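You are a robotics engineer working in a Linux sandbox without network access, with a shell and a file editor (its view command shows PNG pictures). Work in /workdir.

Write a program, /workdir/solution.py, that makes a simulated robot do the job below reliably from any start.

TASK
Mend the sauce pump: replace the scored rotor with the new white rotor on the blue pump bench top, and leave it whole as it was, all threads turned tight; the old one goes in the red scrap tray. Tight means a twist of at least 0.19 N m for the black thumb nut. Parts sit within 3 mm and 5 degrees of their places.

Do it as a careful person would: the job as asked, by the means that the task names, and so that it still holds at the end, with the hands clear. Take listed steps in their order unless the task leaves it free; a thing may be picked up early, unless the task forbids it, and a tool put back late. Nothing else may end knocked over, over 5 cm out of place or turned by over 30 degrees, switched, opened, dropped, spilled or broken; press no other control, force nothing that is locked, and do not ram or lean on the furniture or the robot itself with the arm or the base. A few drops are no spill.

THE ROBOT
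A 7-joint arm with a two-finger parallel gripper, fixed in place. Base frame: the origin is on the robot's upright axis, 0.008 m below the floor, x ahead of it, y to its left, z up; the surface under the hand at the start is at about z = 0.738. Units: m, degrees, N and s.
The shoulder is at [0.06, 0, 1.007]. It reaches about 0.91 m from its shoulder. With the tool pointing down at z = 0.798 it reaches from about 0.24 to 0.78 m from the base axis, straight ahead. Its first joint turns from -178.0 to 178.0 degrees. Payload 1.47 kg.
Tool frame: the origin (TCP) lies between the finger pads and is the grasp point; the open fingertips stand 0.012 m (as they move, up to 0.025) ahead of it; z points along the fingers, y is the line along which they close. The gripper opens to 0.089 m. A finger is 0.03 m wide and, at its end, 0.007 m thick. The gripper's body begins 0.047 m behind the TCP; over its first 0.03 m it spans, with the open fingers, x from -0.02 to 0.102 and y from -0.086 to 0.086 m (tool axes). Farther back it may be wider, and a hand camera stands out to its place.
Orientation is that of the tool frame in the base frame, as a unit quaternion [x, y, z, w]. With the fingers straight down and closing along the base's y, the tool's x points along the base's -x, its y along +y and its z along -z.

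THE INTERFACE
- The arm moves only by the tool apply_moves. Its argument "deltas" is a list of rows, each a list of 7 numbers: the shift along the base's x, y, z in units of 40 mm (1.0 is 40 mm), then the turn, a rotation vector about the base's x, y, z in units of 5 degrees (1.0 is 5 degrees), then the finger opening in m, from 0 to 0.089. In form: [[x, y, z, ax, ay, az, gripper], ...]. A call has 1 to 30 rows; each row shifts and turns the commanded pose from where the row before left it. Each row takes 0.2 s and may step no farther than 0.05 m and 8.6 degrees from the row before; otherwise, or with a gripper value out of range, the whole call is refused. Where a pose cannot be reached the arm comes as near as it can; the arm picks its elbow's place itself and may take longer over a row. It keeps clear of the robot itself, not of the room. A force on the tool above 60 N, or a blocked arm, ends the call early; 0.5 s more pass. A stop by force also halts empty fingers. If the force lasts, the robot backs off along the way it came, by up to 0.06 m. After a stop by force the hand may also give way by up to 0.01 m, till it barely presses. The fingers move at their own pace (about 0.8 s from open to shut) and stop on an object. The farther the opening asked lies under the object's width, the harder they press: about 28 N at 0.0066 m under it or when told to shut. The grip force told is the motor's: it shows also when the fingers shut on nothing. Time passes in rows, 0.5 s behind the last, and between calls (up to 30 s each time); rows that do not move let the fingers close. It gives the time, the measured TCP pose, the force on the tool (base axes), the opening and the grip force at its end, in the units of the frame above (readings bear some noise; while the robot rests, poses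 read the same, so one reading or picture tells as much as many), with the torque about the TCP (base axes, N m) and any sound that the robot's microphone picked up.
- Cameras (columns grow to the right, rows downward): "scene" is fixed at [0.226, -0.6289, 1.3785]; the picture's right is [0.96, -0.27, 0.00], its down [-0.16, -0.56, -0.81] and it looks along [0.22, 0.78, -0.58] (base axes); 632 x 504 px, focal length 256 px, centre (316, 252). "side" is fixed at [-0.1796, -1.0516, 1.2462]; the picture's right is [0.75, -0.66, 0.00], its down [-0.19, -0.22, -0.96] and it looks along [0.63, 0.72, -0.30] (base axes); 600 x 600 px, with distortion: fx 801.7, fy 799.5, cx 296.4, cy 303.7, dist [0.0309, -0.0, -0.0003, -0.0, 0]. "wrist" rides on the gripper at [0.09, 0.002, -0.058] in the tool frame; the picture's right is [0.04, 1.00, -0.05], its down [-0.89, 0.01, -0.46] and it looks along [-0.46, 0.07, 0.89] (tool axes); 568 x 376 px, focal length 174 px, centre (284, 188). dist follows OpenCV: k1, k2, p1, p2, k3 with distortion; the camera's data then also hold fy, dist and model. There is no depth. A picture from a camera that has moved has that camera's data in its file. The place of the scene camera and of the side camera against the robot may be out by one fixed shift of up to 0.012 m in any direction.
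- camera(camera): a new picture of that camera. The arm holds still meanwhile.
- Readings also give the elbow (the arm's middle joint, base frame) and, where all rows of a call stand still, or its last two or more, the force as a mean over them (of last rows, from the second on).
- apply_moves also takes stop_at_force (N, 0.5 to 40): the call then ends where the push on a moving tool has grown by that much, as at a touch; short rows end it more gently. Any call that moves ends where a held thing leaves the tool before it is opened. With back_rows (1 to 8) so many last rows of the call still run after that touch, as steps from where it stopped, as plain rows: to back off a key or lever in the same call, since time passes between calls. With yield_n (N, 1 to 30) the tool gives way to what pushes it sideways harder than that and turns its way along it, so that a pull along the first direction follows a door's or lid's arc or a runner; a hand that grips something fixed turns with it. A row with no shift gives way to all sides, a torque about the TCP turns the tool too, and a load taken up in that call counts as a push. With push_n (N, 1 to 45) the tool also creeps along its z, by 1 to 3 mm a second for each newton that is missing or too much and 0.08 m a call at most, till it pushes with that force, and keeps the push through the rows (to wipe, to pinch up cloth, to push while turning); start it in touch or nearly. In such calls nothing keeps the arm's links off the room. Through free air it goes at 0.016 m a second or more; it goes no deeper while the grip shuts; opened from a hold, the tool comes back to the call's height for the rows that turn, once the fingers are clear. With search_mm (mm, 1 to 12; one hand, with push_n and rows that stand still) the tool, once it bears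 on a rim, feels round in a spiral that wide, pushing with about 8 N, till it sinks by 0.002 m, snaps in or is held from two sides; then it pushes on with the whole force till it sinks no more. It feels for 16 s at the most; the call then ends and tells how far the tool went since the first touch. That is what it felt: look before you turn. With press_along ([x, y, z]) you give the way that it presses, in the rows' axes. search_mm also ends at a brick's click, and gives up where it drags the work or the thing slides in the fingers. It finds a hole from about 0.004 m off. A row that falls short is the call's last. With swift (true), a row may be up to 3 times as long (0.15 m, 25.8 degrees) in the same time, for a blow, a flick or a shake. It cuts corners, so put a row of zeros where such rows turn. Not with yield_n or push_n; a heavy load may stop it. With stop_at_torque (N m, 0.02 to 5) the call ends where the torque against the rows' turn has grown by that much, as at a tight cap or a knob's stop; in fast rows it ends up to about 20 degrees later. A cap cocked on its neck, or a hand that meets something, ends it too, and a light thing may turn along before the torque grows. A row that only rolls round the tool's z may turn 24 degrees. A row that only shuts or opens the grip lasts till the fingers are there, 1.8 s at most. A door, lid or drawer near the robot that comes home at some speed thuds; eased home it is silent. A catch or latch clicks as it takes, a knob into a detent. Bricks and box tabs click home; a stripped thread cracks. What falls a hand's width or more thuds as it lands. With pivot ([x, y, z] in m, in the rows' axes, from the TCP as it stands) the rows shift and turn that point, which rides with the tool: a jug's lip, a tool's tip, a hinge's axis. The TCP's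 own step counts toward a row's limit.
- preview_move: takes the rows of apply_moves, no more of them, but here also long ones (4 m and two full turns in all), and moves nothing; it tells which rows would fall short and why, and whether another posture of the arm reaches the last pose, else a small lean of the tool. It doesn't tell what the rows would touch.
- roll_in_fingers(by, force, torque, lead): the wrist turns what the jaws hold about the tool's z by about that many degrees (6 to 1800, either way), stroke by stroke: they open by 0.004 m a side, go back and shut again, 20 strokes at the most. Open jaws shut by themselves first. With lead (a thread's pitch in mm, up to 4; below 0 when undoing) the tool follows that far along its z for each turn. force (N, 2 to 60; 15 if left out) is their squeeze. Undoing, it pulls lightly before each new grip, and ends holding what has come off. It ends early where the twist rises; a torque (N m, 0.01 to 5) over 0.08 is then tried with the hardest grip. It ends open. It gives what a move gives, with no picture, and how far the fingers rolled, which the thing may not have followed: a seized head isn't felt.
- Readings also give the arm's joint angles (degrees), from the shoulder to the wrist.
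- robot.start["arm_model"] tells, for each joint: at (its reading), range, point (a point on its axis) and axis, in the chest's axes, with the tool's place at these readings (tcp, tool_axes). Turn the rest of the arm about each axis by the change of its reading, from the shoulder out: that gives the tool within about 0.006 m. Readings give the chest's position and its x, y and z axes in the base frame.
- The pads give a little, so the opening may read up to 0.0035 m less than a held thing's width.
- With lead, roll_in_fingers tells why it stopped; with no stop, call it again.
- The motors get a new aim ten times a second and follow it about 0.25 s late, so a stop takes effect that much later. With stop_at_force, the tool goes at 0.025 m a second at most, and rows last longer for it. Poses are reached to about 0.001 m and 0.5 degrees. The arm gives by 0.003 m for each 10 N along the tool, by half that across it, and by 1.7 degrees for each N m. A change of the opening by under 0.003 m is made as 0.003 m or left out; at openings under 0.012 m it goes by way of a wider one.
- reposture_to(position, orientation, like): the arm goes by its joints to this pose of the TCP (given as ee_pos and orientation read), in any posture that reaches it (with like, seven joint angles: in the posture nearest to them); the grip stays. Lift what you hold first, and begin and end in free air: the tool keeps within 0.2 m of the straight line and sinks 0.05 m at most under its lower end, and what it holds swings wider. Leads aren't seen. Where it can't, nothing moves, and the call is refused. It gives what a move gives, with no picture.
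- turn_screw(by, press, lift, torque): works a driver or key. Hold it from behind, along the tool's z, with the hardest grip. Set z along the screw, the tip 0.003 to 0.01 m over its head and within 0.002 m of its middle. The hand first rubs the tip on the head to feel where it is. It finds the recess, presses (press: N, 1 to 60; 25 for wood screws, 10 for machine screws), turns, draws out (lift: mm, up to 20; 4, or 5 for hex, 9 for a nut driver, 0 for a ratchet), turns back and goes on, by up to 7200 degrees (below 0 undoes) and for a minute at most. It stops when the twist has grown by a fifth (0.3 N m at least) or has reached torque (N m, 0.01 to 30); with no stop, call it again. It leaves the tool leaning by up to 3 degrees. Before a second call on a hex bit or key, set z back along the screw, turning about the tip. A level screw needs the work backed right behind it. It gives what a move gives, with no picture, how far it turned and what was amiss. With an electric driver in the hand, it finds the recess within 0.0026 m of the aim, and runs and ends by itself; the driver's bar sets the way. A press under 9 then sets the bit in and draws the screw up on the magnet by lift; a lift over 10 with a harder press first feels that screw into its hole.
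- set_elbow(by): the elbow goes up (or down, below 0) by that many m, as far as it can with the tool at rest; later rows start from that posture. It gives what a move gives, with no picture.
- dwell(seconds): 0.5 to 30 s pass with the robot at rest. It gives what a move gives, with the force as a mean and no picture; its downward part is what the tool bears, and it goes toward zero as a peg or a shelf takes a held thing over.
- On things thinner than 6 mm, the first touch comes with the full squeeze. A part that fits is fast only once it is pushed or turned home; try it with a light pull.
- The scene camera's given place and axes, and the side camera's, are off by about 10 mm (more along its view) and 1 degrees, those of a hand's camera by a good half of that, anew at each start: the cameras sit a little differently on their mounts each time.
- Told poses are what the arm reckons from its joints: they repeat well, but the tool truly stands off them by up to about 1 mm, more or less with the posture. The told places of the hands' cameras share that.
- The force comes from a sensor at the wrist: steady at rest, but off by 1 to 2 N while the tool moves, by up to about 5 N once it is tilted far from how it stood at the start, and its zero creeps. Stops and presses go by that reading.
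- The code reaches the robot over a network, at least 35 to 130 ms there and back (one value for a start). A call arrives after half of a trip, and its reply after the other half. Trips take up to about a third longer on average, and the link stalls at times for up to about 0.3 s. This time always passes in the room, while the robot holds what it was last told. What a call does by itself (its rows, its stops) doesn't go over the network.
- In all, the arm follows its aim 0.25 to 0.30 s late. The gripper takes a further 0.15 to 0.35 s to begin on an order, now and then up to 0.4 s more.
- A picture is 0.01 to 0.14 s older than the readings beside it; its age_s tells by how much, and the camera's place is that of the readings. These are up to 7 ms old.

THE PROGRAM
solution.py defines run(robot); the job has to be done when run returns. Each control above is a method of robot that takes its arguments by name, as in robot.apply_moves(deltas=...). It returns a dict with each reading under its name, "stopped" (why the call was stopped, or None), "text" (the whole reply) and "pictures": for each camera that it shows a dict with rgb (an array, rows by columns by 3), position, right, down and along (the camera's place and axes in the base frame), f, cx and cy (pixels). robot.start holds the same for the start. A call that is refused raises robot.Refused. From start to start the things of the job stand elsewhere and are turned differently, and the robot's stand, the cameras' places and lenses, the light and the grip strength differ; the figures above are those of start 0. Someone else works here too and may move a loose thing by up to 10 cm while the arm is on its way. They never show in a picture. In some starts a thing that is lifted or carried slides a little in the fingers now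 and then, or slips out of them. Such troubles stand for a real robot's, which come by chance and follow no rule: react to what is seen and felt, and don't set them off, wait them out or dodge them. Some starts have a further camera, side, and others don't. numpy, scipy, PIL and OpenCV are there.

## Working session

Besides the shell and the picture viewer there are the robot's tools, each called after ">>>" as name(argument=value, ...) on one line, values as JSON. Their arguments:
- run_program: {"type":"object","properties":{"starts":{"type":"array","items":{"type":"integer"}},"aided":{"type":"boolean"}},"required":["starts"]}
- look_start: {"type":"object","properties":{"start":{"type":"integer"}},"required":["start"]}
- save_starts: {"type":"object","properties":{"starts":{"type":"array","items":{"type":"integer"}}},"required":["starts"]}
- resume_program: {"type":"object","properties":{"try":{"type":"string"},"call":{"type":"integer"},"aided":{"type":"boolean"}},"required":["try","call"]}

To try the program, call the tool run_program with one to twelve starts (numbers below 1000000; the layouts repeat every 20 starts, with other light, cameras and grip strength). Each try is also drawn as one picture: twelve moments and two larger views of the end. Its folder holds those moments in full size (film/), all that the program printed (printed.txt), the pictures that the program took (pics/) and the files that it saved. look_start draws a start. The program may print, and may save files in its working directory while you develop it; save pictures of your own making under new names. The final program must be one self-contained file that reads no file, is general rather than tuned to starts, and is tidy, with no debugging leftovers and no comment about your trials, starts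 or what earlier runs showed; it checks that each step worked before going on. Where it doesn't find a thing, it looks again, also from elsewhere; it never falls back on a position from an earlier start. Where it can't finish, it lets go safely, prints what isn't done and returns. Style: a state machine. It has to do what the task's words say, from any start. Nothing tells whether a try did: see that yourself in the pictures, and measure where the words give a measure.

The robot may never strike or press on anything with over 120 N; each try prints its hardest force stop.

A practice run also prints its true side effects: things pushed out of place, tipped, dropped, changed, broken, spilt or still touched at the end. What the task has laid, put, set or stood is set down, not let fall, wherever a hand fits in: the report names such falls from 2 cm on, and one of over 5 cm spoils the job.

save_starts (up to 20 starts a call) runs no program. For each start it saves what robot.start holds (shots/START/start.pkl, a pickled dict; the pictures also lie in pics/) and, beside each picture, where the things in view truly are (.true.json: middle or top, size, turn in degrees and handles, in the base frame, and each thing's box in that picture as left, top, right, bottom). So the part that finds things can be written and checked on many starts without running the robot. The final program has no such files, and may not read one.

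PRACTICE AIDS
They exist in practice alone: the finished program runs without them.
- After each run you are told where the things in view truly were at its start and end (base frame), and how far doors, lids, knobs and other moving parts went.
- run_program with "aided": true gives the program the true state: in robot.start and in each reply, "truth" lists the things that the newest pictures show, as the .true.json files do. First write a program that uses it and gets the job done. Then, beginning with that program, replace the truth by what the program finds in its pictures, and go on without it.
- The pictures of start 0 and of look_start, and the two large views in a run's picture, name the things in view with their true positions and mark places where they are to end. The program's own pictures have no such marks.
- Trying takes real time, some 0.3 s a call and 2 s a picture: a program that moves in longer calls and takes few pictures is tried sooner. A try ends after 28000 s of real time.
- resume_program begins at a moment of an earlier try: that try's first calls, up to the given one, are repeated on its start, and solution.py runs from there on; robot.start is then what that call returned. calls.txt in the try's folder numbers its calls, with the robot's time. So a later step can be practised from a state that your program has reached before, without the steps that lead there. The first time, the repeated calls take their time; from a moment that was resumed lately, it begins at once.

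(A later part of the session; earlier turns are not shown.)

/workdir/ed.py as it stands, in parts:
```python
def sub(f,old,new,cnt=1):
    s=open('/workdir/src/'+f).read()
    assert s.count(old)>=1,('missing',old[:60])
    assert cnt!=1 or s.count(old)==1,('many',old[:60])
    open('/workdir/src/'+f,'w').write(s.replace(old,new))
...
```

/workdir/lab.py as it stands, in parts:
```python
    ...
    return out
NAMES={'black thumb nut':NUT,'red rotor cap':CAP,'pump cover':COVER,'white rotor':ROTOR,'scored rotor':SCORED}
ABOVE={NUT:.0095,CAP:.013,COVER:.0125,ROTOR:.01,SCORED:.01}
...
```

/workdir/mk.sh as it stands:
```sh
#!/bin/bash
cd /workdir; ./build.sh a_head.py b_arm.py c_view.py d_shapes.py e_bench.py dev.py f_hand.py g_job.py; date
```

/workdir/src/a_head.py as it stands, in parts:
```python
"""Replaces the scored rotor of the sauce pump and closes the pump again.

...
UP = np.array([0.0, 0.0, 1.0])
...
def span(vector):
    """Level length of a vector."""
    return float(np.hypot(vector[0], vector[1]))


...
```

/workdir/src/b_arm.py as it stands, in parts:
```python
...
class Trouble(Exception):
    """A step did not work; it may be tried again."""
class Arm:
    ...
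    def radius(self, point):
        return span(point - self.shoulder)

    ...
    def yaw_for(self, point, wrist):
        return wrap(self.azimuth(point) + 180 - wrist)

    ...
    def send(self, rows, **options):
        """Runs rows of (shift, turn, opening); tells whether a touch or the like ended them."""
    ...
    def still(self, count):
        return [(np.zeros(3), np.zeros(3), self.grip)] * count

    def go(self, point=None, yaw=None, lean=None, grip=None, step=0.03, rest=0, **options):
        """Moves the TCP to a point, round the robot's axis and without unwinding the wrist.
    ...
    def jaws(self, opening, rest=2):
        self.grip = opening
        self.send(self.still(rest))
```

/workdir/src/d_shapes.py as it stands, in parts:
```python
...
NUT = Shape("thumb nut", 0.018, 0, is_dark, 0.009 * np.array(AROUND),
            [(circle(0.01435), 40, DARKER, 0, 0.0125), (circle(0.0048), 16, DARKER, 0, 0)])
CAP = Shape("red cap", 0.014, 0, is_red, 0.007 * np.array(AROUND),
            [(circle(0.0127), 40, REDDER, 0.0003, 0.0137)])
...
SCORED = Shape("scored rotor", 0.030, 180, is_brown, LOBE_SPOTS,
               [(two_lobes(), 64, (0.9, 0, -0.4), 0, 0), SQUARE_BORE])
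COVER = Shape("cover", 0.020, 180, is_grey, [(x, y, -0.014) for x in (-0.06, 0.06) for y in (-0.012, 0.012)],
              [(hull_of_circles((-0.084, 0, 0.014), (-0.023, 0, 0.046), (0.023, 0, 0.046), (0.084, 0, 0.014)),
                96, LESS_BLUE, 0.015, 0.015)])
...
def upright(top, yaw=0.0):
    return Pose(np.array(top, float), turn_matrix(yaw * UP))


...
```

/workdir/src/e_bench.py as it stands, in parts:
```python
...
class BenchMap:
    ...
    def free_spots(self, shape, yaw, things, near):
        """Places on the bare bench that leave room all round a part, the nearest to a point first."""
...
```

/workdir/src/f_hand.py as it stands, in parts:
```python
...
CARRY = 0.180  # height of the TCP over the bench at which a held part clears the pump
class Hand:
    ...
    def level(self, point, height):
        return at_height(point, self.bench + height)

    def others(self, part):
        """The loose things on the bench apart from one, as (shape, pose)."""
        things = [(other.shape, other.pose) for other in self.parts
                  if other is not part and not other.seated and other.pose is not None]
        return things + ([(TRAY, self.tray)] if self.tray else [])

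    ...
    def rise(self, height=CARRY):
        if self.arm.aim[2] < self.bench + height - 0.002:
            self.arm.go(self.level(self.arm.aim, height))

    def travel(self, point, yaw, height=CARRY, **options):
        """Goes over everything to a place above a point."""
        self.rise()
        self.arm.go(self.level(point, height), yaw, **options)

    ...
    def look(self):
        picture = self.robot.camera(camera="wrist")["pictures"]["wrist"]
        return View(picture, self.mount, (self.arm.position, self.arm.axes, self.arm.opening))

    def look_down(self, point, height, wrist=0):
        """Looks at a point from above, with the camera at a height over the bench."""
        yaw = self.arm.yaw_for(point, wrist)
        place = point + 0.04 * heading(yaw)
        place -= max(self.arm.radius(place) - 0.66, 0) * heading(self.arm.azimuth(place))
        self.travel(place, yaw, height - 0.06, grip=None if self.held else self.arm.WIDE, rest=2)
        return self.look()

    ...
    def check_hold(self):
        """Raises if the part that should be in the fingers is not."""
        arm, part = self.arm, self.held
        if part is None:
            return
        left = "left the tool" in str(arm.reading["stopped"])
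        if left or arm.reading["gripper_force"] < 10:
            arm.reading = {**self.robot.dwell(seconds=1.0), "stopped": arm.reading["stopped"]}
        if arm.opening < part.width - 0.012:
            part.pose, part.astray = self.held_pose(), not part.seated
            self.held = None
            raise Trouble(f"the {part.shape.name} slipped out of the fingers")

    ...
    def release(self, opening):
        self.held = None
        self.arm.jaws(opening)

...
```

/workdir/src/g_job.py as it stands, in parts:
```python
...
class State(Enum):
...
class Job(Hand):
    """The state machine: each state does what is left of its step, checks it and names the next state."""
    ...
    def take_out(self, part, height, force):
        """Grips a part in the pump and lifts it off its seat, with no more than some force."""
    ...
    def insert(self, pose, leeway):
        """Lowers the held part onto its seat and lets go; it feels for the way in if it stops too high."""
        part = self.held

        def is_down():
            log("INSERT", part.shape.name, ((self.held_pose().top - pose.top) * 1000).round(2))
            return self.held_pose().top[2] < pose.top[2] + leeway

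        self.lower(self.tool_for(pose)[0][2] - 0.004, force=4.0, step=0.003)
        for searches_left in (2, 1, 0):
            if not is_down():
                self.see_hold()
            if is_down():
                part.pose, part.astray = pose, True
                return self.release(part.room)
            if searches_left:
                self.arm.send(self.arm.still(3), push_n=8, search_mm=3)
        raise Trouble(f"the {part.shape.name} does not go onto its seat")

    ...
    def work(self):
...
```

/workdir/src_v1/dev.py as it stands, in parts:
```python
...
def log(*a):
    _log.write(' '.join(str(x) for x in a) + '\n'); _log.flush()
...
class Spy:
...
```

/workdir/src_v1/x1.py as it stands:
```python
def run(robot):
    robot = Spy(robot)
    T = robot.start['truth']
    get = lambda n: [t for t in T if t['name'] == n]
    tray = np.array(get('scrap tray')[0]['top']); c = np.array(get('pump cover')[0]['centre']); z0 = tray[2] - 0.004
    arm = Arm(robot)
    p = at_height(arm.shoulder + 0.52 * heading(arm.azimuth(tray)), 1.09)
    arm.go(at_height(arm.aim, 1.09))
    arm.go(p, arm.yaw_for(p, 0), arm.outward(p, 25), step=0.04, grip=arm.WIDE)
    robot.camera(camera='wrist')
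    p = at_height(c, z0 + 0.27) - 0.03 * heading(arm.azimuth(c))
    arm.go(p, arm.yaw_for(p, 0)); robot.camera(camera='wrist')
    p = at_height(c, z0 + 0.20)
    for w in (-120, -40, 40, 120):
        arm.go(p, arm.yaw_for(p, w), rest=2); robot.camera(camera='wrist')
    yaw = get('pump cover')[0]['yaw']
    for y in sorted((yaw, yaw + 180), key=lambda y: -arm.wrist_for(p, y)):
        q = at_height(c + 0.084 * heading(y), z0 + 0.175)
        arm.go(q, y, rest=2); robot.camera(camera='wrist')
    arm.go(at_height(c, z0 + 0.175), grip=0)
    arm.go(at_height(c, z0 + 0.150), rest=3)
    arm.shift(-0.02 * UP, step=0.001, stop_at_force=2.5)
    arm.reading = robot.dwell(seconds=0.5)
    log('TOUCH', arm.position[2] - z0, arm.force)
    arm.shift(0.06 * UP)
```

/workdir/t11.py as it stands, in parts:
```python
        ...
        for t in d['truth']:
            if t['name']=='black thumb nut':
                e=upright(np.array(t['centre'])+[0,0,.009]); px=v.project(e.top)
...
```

View /workdir/v/a.png

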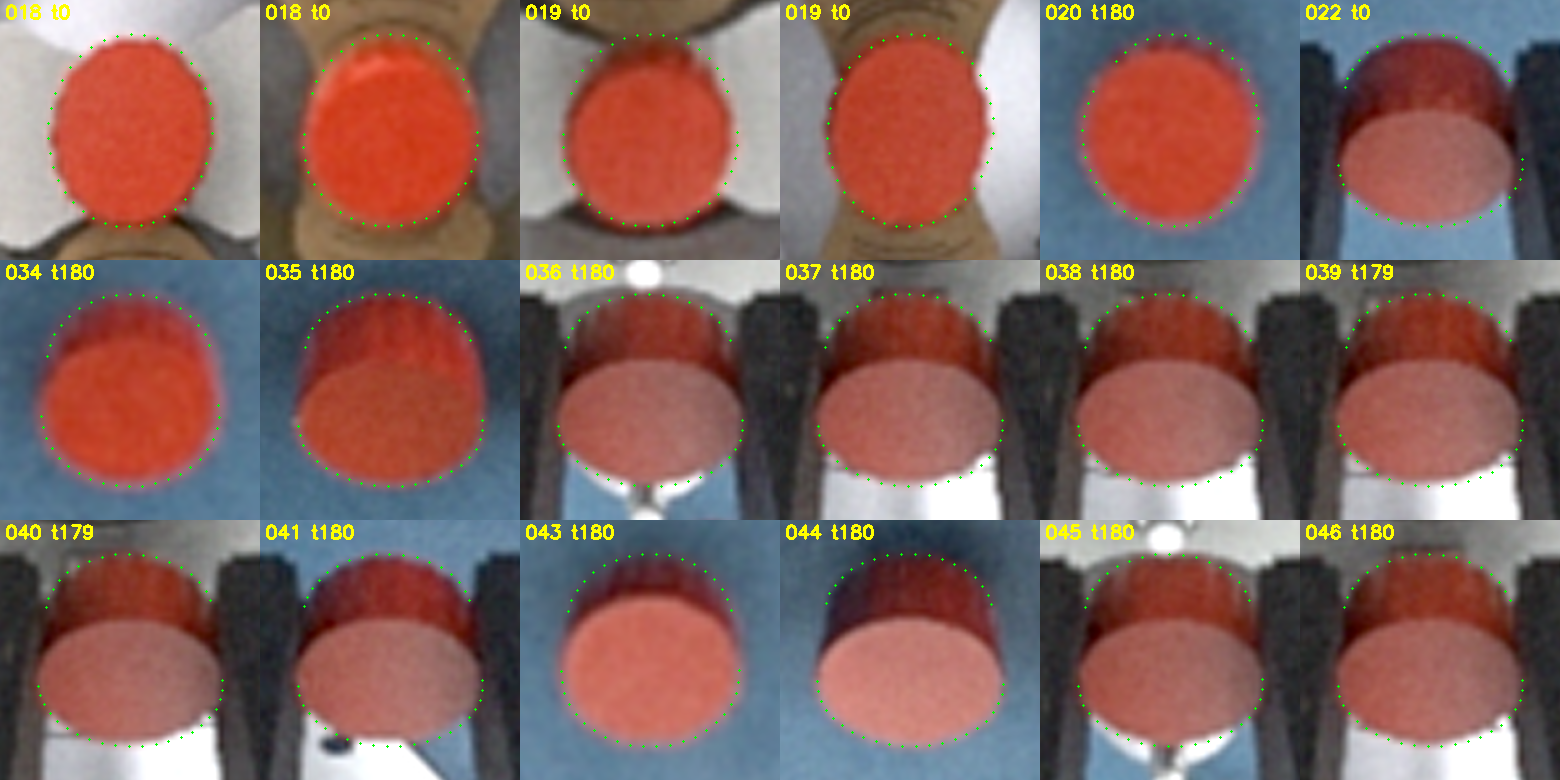

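```bash
cd /workdir; cat > src/x_drop.py <<'E'


import random as _random, os as _os
class Exp(Job):
    def drop(self, target):
        arm, part = self.arm, self.held
        rnd = _random.Random(_os.getcwd() + str(self.robot.calls) + str(arm.position))
        name = {NUT: 'black thumb nut', CAP: 'red rotor cap', COVER: 'pump cover', SCORED: 'scored rotor'}[part.shape]
        mode = rnd.choice(['up', 'out', 'out', 'back', 'back'])
        if part.shape is COVER and rnd.random() < 0.6: mode = 'up'
        home = self.level(arm.aim, CARRY)
        self.held = None
        if mode == 'up':
            a, b = arm.aim, home; k = rnd.uniform(0, 1)
        else:
            arm.go(home); far = self.level(target, CARRY)
            if mode == 'back':
                arm.go(far); a, b = far, home; k = rnd.uniform(0.1, 0.9)
            else:
                a, b = home, far; k = rnd.uniform(0.0, 0.6)
        n = int(np.ceil(np.linalg.norm(b - a) / 0.03)); k = int(k * n)
        rows = [((b - a) / n, np.zeros(3), part.width + 0.003 if k <= i < k + 3 else 0.0) for i in range(n)]
        rows += [(np.zeros(3), np.zeros(3), part.width + 0.003)] * max(0, k + 3 - n)
        rows = rows[:k + 4]
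        try: arm.send(rows)
        except Trouble: pass
        arm.jaws(part.room); arm.send(arm.still(6))
        at = arm.position
        self.rise()
        for wrist in (0, 90, -90):
            self.look_down(at, 0.27, wrist)
        ts = [t for t in self.robot.truth if t['name'] == name]
        known = [p.pose.top for p in self.parts if p is not part and p.shape is part.shape and p.pose is not None]
        ts = [t for t in ts if all(span(np.array(t['centre']) - q) > 0.012 for q in known)]
        if not ts:
            log('DROP', name, mode, 'UNSEEN'); part.pose = None; return
        t = min(ts, key=lambda t: span(np.array(t['centre']) - at))
        c = np.array(t['centre'])
        log('DROP', name, mode, 'hand', ((at - self.pump.top) @ self.pump.axes * 1000).round(), 'part', ((c - self.pump.top) @ self.pump.axes * 1000).round(), 'tilt', t.get('tilt'), 'pic', self.robot.n + 1)
        if arm.radius(c) < 0.75 and c[2] > self.bench - 0.02:
            for wrist in (-100, 0, 100):
                self.confirm_view(c, wrist)
        part.pose = upright(c + part.shape.height / 2 * UP, t['yaw'])
        if part.shape is COVER and c[2] > self.bench + 0.05:
            if t.get('tilt', 0) < 4 and span(c - self.pump.top) < 0.003:
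                part.seated = True; self.skip = True
            else:
                raise SystemExit
    def confirm_view(self, c, wrist):
        self.travel(c, self.arm.yaw_for(c, wrist), 0.19, grip=self.arm.WIDE, rest=2); self.look()
    def park(self):
        part = self.held
        if part.shape is COVER and (getattr(self, 'skip', False) or _random.Random(str(self.arm.position)).random() < 0.5):
            return Job.park(self)
        spots = self.map.free_spots(part.shape, self.arm.yaw, self.others(part), self.arm.position)
        self.drop([s for s in spots if 0.33 < self.arm.radius(s) < 0.66][0])
    def lift_cover(self):
        Job.lift_cover(self)
        return State.LIFT_COVER if self.cover.seated else State.INSPECT
    def scrap_old(self):
        self.take_out(self.old, 0.04, 12); self.drop(self.tray.top); return State.DONE
    def recover(self):
        return State.DONE


def run(robot):
    try: Exp(Spy(robot)).work()
    except SystemExit: pass
E
python - <<'E'
from ed import *
sub('f_hand.py','''            self.held = None
            raise Trouble(f"the {part.shape.name} slipped''','''            self.release(part.room)
            raise Trouble(f"the {part.shape.name} slipped''')
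E
cp solution.py good1.py; ./build.sh a_head.py b_arm.py c_view.py d_shapes.py e_bench.py dev.py f_hand.py g_job.py x_drop.py
```

```text
1512 ../solution.py
```

>>> run_program(starts=[74,75,76,77,78,79,81,82,83,84,85,86], aided=true)

```text
start 74: the program ran to its end; ended at 447 s after 238 calls; force stops 0; side effects: rotor cap right on the floor; pump nut right on the floor; rotor worn was dropped, not set down; picture: runs/020_start74/film.png
truly, at the start (base frame, m): white rotor middle [0.644, -0.312, 0.751], turned 51.0 degrees; pump cover middle [0.637, 0.03, 0.842], turned -83.0 degrees; black thumb nut middle [0.628, 0.114, 0.847], turned 128.0 degrees; black thumb nut middle [0.647, -0.053, 0.848], turned -39.0 degrees; scrap tray top [0.68, -0.176, 0.74], turned 20.0 degrees
truly, at the end (base frame, m): white rotor middle [0.635, 0.053, 0.817], turned 7.0 degrees; white rotor middle [0.645, -0.321, 0.751], turned 41.0 degrees; pump cover middle [0.589, 0.231, 0.746], turned 7.0 degrees; red rotor cap middle [0.539, 0.076, 0.743], turned 91.0 degrees; black thumb nut middle [0.647, 0.346, 0.745], turned -47.0 degrees; black thumb nut middle [-0.928, -2.067, 0.021], turned 58.0 degrees; scored rotor middle [0.584, -0.143, 0.751], turned -151.0 degrees; scrap tray top [0.699, -0.216, 0.74], turned 18.0 degrees; red scrap tray middle [0.699, -0.216, 0.751], turned 18.0 degrees; leaflet middle [0.905, 0.098, 0.869], turned -77.0 degrees
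The pump is mended.

start 75: the program ran to its end; ended at 419 s after 213 calls; force stops 0; side effects: rotor cap right is still touched; picture: runs/020_start75/film.png
truly, at the start (base frame, m): white rotor middle [0.546, -0.304, 0.739], turned -174.0 degrees; pump cover middle [0.711, -0.083, 0.83], turned -92.0 degrees; black thumb nut middle [0.714, 0.001, 0.834], turned -92.0 degrees; black thumb nut middle [0.708, -0.167, 0.834], turned -92.0 degrees; scrap tray top [0.701, -0.299, 0.728], turned 73.0 degrees
truly, at the end (base frame, m): white rotor middle [0.712, -0.06, 0.805], turned -2.0 degrees; white rotor middle [0.546, -0.304, 0.739], turned -174.0 degrees; pump cover middle [0.701, 0.127, 0.733], turned -2.0 degrees; red rotor cap middle [0.571, 0.065, 0.736], turned 30.0 degrees; red rotor cap middle [0.684, -0.106, 0.803], turned -89.0 degrees; black thumb nut middle [0.616, 0.132, 0.737], turned 7.0 degrees; black thumb nut middle [0.673, -0.197, 0.733], turned 30.0 degrees; scored rotor middle [0.71, -0.106, 0.805], turned -92.0 degrees; scrap tray top [0.701, -0.305, 0.728], turned 75.0 degrees; red scrap tray middle [0.701, -0.305, 0.739], turned 75.0 degrees; leaflet middle [0.994, -0.183, 0.856], turned -79.0 degrees
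Could not put the scored rotor in the scrap tray: the fingers met something on the way to the scored rotor.
The pump is mended.

start 76: the program ran to its end; ended at 479 s after 241 calls; force stops 0; side effects: pump nut left on the floor; picture: runs/020_start76/film.png
truly, at the start (base frame, m): white rotor middle [0.22, -0.676, 0.744], turned -117.0 degrees; pump cover middle [0.495, -0.438, 0.835], turned -137.0 degrees; black thumb nut middle [0.557, -0.382, 0.84], turned -173.0 degrees; black thumb nut middle [0.433, -0.495, 0.839], turned -137.0 degrees; scrap tray top [0.35, -0.584, 0.733], turned -19.0 degrees
truly, at the end (base frame, m): white rotor middle [0.512, -0.423, 0.81], turned -47.0 degrees; white rotor middle [0.22, -0.676, 0.744], turned -117.0 degrees; pump cover middle [0.603, -0.318, 0.743], turned 171.0 degrees; red rotor cap middle [0.489, -0.592, 0.736], turned -124.0 degrees; red rotor cap middle [0.399, -0.393, 0.736], turned -143.0 degrees; black thumb nut middle [1.168, 0.344, 0.014], turned 44.0 degrees; black thumb nut middle [0.371, -0.495, 0.738], turned -110.0 degrees; scored rotor middle [0.478, -0.454, 0.81], turned -139.0 degrees; scrap tray top [0.35, -0.584, 0.733], turned -19.0 degrees; red scrap tray middle [0.35, -0.584, 0.744], turned -19.0 degrees; leaflet middle [0.595, -0.685, 0.862], turned -135.0 degrees
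The pump is mended.

start 77: the program ran to its end; ended at 304 s after 163 calls; force stops 0; side effects: none; picture: runs/020_start77/film.png
truly, at the start (base frame, m): white rotor middle [0.726, 0.135, 0.751], turned -141.0 degrees; pump cover middle [0.522, 0.449, 0.842], turned -50.0 degrees; black thumb nut middle [0.468, 0.514, 0.846], turned -50.0 degrees; black thumb nut middle [0.576, 0.385, 0.847], turned 117.0 degrees; scrap tray top [0.597, 0.267, 0.74], turned 68.0 degrees; red scrap tray middle [0.597, 0.267, 0.751], turned 68.0 degrees
truly, at the end (base frame, m): white rotor middle [0.726, 0.135, 0.751], turned -141.0 degrees; pump cover middle [0.529, 0.456, 0.855], turned -51.0 degrees; black thumb nut middle [0.44, 0.487, 0.752], turned 159.0 degrees; black thumb nut middle [0.718, 0.477, 0.745], turned 24.0 degrees; red scrap tray middle [0.597, 0.267, 0.751], turned 68.0 degrees; leaflet middle [0.679, 0.693, 0.868], turned -49.0 degrees

start 78: the program ran to its end; ended at 294 s after 153 calls; force stops 0; side effects: pump cover is still touched; picture: runs/020_start78/film.png
truly, at the start (base frame, m): white rotor middle [0.688, 0.168, 0.745], turned 72.0 degrees; pump cover middle [0.509, 0.468, 0.836], turned -43.0 degrees; black thumb nut middle [0.448, 0.526, 0.84], turned 76.0 degrees; black thumb nut middle [0.57, 0.411, 0.841], turned -119.0 degrees; scrap tray top [0.7, 0.346, 0.734], turned -132.0 degrees
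truly, at the end (base frame, m): white rotor middle [0.688, 0.168, 0.745], turned 72.0 degrees; pump cover middle [0.509, 0.467, 0.841], turned -43.0 degrees; black thumb nut middle [0.448, 0.526, 0.847], turned 69.0 degrees; black thumb nut middle [0.57, 0.411, 0.847], turned -2.0 degrees; scrap tray top [0.7, 0.346, 0.734], turned -132.0 degrees; red scrap tray middle [0.7, 0.346, 0.745], turned -132.0 degrees; leaflet middle [0.689, 0.729, 0.862], turned -48.0 degrees
Could not take the cover off: the cover does not come off.
The pump is mended.

start 79: the program ran to its end; ended at 365 s after 187 calls; force stops 0; side effects: none; picture: runs/020_start79/film.png
truly, at the start (base frame, m): white rotor middle [0.558, 0.092, 0.752], turned -147.0 degrees; pump cover middle [0.493, 0.297, 0.843], turned -49.0 degrees; black thumb nut middle [0.438, 0.361, 0.847], turned -49.0 degrees; black thumb nut middle [0.547, 0.234, 0.847], turned -49.0 degrees; scrap tray top [0.7, 0.129, 0.741], turned -116.0 degrees
truly, at the end (base frame, m): white rotor middle [0.478, 0.315, 0.818], turned 41.0 degrees; white rotor middle [0.558, 0.092, 0.752], turned -147.0 degrees; pump cover middle [0.457, 0.3, 0.852], turned -50.0 degrees; black thumb nut middle [0.412, 0.264, 0.751], turned -140.0 degrees; black thumb nut middle [0.462, 0.134, 0.746], turned -73.0 degrees; scored rotor middle [0.508, 0.28, 0.818], turned -49.0 degrees; scrap tray top [0.7, 0.129, 0.741], turned -116.0 degrees; red scrap tray middle [0.7, 0.129, 0.752], turned -116.0 degrees; leaflet middle [0.783, 0.458, 0.869], turned -49.0 degrees

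start 81: the program ran to its end; ended at 334 s after 183 calls; force stops 0; side effects: pump nut left on the floor; picture: runs/020_start81/film.png
truly, at the start (base frame, m): white rotor middle [0.564, 0.101, 0.752], turned -119.0 degrees; pump cover middle [0.404, 0.383, 0.844], turned -41.0 degrees; black thumb nut middle [0.341, 0.439, 0.847], turned -41.0 degrees; black thumb nut middle [0.467, 0.327, 0.848], turned 117.0 degrees; scrap tray top [0.4, 0.208, 0.741], turned -12.0 degrees
truly, at the end (base frame, m): white rotor middle [0.386, 0.398, 0.818], turned 49.0 degrees; white rotor middle [0.564, 0.101, 0.752], turned -119.0 degrees; pump cover middle [0.254, 0.533, 0.747], turned 48.0 degrees; red rotor cap middle [0.386, 0.398, 0.841], turned -41.0 degrees; red rotor cap middle [0.421, 0.368, 0.841], turned -41.0 degrees; black thumb nut middle [-0.578, 0.99, 0.022], turned 154.0 degrees; black thumb nut middle [0.513, 0.314, 0.746], turned 110.0 degrees; scored rotor middle [0.421, 0.368, 0.818], turned -41.0 degrees; scrap tray top [0.4, 0.208, 0.741], turned -12.0 degrees; red scrap tray middle [0.4, 0.208, 0.752], turned -12.0 degrees; leaflet middle [0.657, 0.524, 0.87], turned -50.0 degrees
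Could not take the cover off: the cover slipped out of the fingers.
The pump is mended.

start 82: the program ran to its end; ended at 412 s after 213 calls; force stops 0; side effects: rotor worn was dropped, not set down; picture: runs/020_start82/film.png
truly, at the start (base frame, m): white rotor middle [0.537, 0.145, 0.739], turned 57.0 degrees; pump cover middle [0.586, 0.349, 0.83], turned -49.0 degrees; black thumb nut middle [0.531, 0.412, 0.834], turned -49.0 degrees; black thumb nut middle [0.641, 0.285, 0.834], turned -49.0 degrees; scrap tray top [0.69, 0.145, 0.728], turned 111.0 degrees; red scrap tray middle [0.69, 0.145, 0.739], turned 111.0 degrees
truly, at the end (base frame, m): 
The pump is mended.

start 83: the program ran to its end; ended at 415 s after 220 calls; force stops 0; side effects: rotor cap right on the floor; rotor worn was dropped, not set down; picture: runs/020_start83/film.png
truly, at the start (base frame, m): white rotor middle [0.059, -0.726, 0.746], turned 52.0 degrees; pump cover middle [0.379, -0.499, 0.837], turned -129.0 degrees; black thumb nut middle [0.431, -0.433, 0.841], turned -129.0 degrees; black thumb nut middle [0.326, -0.564, 0.843], turned -152.0 degrees; scrap tray top [0.25, -0.62, 0.735], turned -30.0 degrees
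truly, at the end (base frame, m): white rotor middle [0.393, -0.481, 0.812], turned -39.0 degrees; white rotor middle [0.059, -0.726, 0.746], turned 52.0 degrees; pump cover middle [0.559, -0.309, 0.74], turned -128.0 degrees; red rotor cap middle [0.49, -0.116, 0.738], turned -153.0 degrees; black thumb nut middle [0.402, -0.296, 0.746], turned -93.0 degrees; black thumb nut middle [0.151, -0.396, 0.74], turned 32.0 degrees; scored rotor middle [0.249, -0.629, 0.75], turned -144.0 degrees; scrap tray top [0.251, -0.62, 0.735], turned -29.0 degrees; red scrap tray middle [0.251, -0.62, 0.746], turned -29.0 degrees; leaflet middle [0.624, -0.628, 0.863], turned -112.0 degrees
The pump is mended.

start 84: the program ran to its end; ended at 300 s after 161 calls; force stops 0; side effects: none; picture: runs/020_start84/film.png
truly, at the start (base frame, m): white rotor middle [0.335, 0.571, 0.741], turned 101.0 degrees; pump cover middle [0.153, 0.636, 0.833], turned -5.0 degrees; black thumb nut middle [0.07, 0.643, 0.836], turned -5.0 degrees; black thumb nut middle [0.237, 0.629, 0.839], turned -24.0 degrees; scrap tray top [0.493, 0.528, 0.73], turned 3.0 degrees
truly, at the end (base frame, m): 
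Could not tell which rotor is scored: neither rotor looks scored.
The pump is mended.

start 85: the program ran to its end; ended at 391 s after 214 calls; force stops 0; side effects: rotor worn on the floor; rotor worn was dropped, not set down; picture: runs/020_start85/film.png
truly, at the start (base frame, m): white rotor middle [0.092, -0.751, 0.74], turned 119.0 degrees; pump cover middle [0.377, -0.554, 0.831], turned -138.0 degrees; black thumb nut middle [0.44, -0.498, 0.837], turned 111.0 degrees; black thumb nut middle [0.315, -0.61, 0.835], turned -138.0 degrees; scrap tray top [0.151, -0.625, 0.729], turned 35.0 degrees; red scrap tray middle [0.151, -0.625, 0.74], turned 35.0 degrees
truly, at the end (base frame, m): white rotor middle [0.395, -0.538, 0.806], turned -48.0 degrees; white rotor middle [0.092, -0.751, 0.74], turned 119.0 degrees; pump cover middle [0.528, -0.405, 0.734], turned -49.0 degrees; red rotor cap middle [0.403, -0.564, 0.833], turned 157.0 degrees; red rotor cap middle [0.292, -0.464, 0.732], turned -29.0 degrees; black thumb nut middle [1.029, -0.526, 0.74], turned -7.0 degrees; black thumb nut middle [0.216, -0.545, 0.734], turned 153.0 degrees; scrap tray top [0.147, -0.627, 0.729], turned 37.0 degrees; leaflet middle [0.453, -0.752, 0.857], turned -140.0 degrees; red scrap tray middle [0.147, -0.627, 0.74], turned 37.0 degrees
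The pump is mended.

start 86: the program ran to its end; ended at 322 s after 170 calls; force stops 0; side effects: none; picture: runs/020_start86/film.png
truly, at the start (base frame, m): white rotor middle [0.482, -0.002, 0.754], turned 141.0 degrees; pump cover middle [0.65, 0.061, 0.846], turned -89.0 degrees; black thumb nut middle [0.648, 0.145, 0.849], turned -89.0 degrees; black thumb nut middle [0.652, -0.023, 0.849], turned -89.0 degrees; scrap tray top [0.627, -0.162, 0.743], turned 137.0 degrees
truly, at the end (base frame, m): 
Could not tell which rotor is scored: neither rotor looks scored.
The pump is mended.
```

```bash
cd /workdir; grep "^DROP" runs/020_*/log.txt | sed 's|runs/020_start||; s|/log.txt:DROP||' | sort -k2,3 | sed 's/  */ /g'
```

```text
74 black thumb nut back hand [-84. 1. 180.] part [-313. 45. 9.] tilt 0 pic 17
74 black thumb nut out hand [125. -91. 180.] part [ 1909. -1790. -715.] tilt 90 pic 24
75 black thumb nut out hand [112. -97. 180.] part [115. -34. 10.] tilt 6 pic 24
75 black thumb nut up hand [-85. -0. 180.] part [-84. 0. 118.] tilt 0 pic 17
76 black thumb nut back hand [ 85. -0. 179.] part [129. -42. 9.] tilt 180 pic 24
76 black thumb nut back hand [-84. 0. 180.] part [-60. -11. 110.] tilt 180 pic 17
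77 black thumb nut out hand [-182. -31. 180.] part [-82. -39. 17.] tilt 3 pic 17
77 black thumb nut up hand [ 83. -1. 180.] part [ 84. 1. 118.] tilt 0 pic 24
78 black thumb nut back hand [-84. 0. 180.] part [-84. 1. 118.] tilt 0 pic 17
78 black thumb nut up hand [ 84. -0. 180.] part [ 83. 0. 118.] tilt 0 pic 24
79 black thumb nut back hand [ 84. 1. 180.] part [ 104. -130. 10.] tilt 0 pic 24
79 black thumb nut out hand [-177. -6. 180.] part [-27. -83. 15.] tilt 90 pic 17
81 black thumb nut back hand [-84. 0. 179.] part [-1138. -194. -715.] tilt 90 pic 17
81 black thumb nut out hand [178. 24. 180.] part [128. 20. 9.] tilt 0 pic 21
82 black thumb nut out UNSEEN
82 black thumb nut out UNSEEN
83 black thumb nut out hand [ 61. -156. 180.] part [ 62. -242. 9.] tilt 180 pic 24
83 black thumb nut out hand [-177. 12. 180.] part [-173. -109. 15.] tilt 90 pic 17
84 black thumb nut back UNSEEN
84 black thumb nut up hand [-85. 0. 180.] part [-83. -0. 118.] tilt 0 pic 17
85 black thumb nut out hand [ 62. -102. 180.] part [ 113. -114. 10.] tilt 0 pic 21
85 black thumb nut out hand [-177. -3. 180.] part [-505. 413. 16.] tilt 90 pic 17
86 black thumb nut back UNSEEN
86 black thumb nut out hand [-180. 4. 181.] part [-264. 51. 9.] tilt 180 pic 17
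74 pump cover up hand [ -1. 0. 180.] part [ -0. -0. 106.] tilt 0 pic 27
76 pump cover out hand [-173. -21. 180.] part [-161. -16. 14.] tilt 4 pic 30
77 pump cover up hand [ 0. 0. 180.] part [ -1. 10. 120.] tilt 19 pic 30
79 pump cover back hand [ 0. 0. 180.] part [-26. -26. 116.] tilt 19 pic 30
81 pump cover up hand [ -0. 0. 180.] part [ 0. 0. 107.] tilt 0 pic 27
84 pump cover out UNSEEN
86 pump cover up UNSEEN
74 red rotor cap out UNSEEN
74 red rotor cap out hand [ 13. -152. 180.] part [-57. -92. 7.] tilt 0 pic 36
75 red rotor cap back hand [ 24. -0. 180.] part [ 24. -26. 80.] tilt 90 pic 39
75 red rotor cap out hand [ -16. -126. 180.] part [-143. -145. 13.] tilt 86 pic 33
76 red rotor cap back hand [-24. 1. 180.] part [108. 109. 7.] tilt 180 pic 38
76 red rotor cap out hand [ -1. -149. 179.] part [ 40. -98. 7.] tilt 0 pic 44
82 red rotor cap back UNSEEN
82 red rotor cap up UNSEEN
83 red rotor cap back UNSEEN
83 red rotor cap out UNSEEN
85 red rotor cap back hand [-23. -1. 180.] part [-12. 24. 109.] tilt 90 pic 30
85 red rotor cap out hand [ 1. -148. 180.] part [ 4. -124. 8.] tilt 180 pic 36
74 scored rotor out hand [183. 16. 180.] part [166. -72. 15.] tilt 180 pic 45
76 scored rotor up hand [ 23. -0. 179.] part [23. 0. 81.] tilt 0 pic 50
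82 scored rotor out UNSEEN
83 scored rotor back hand [ 74. -9. 180.] part [182. -20. 19.] tilt 0 pic 39
85 scored rotor back UNSEEN
```

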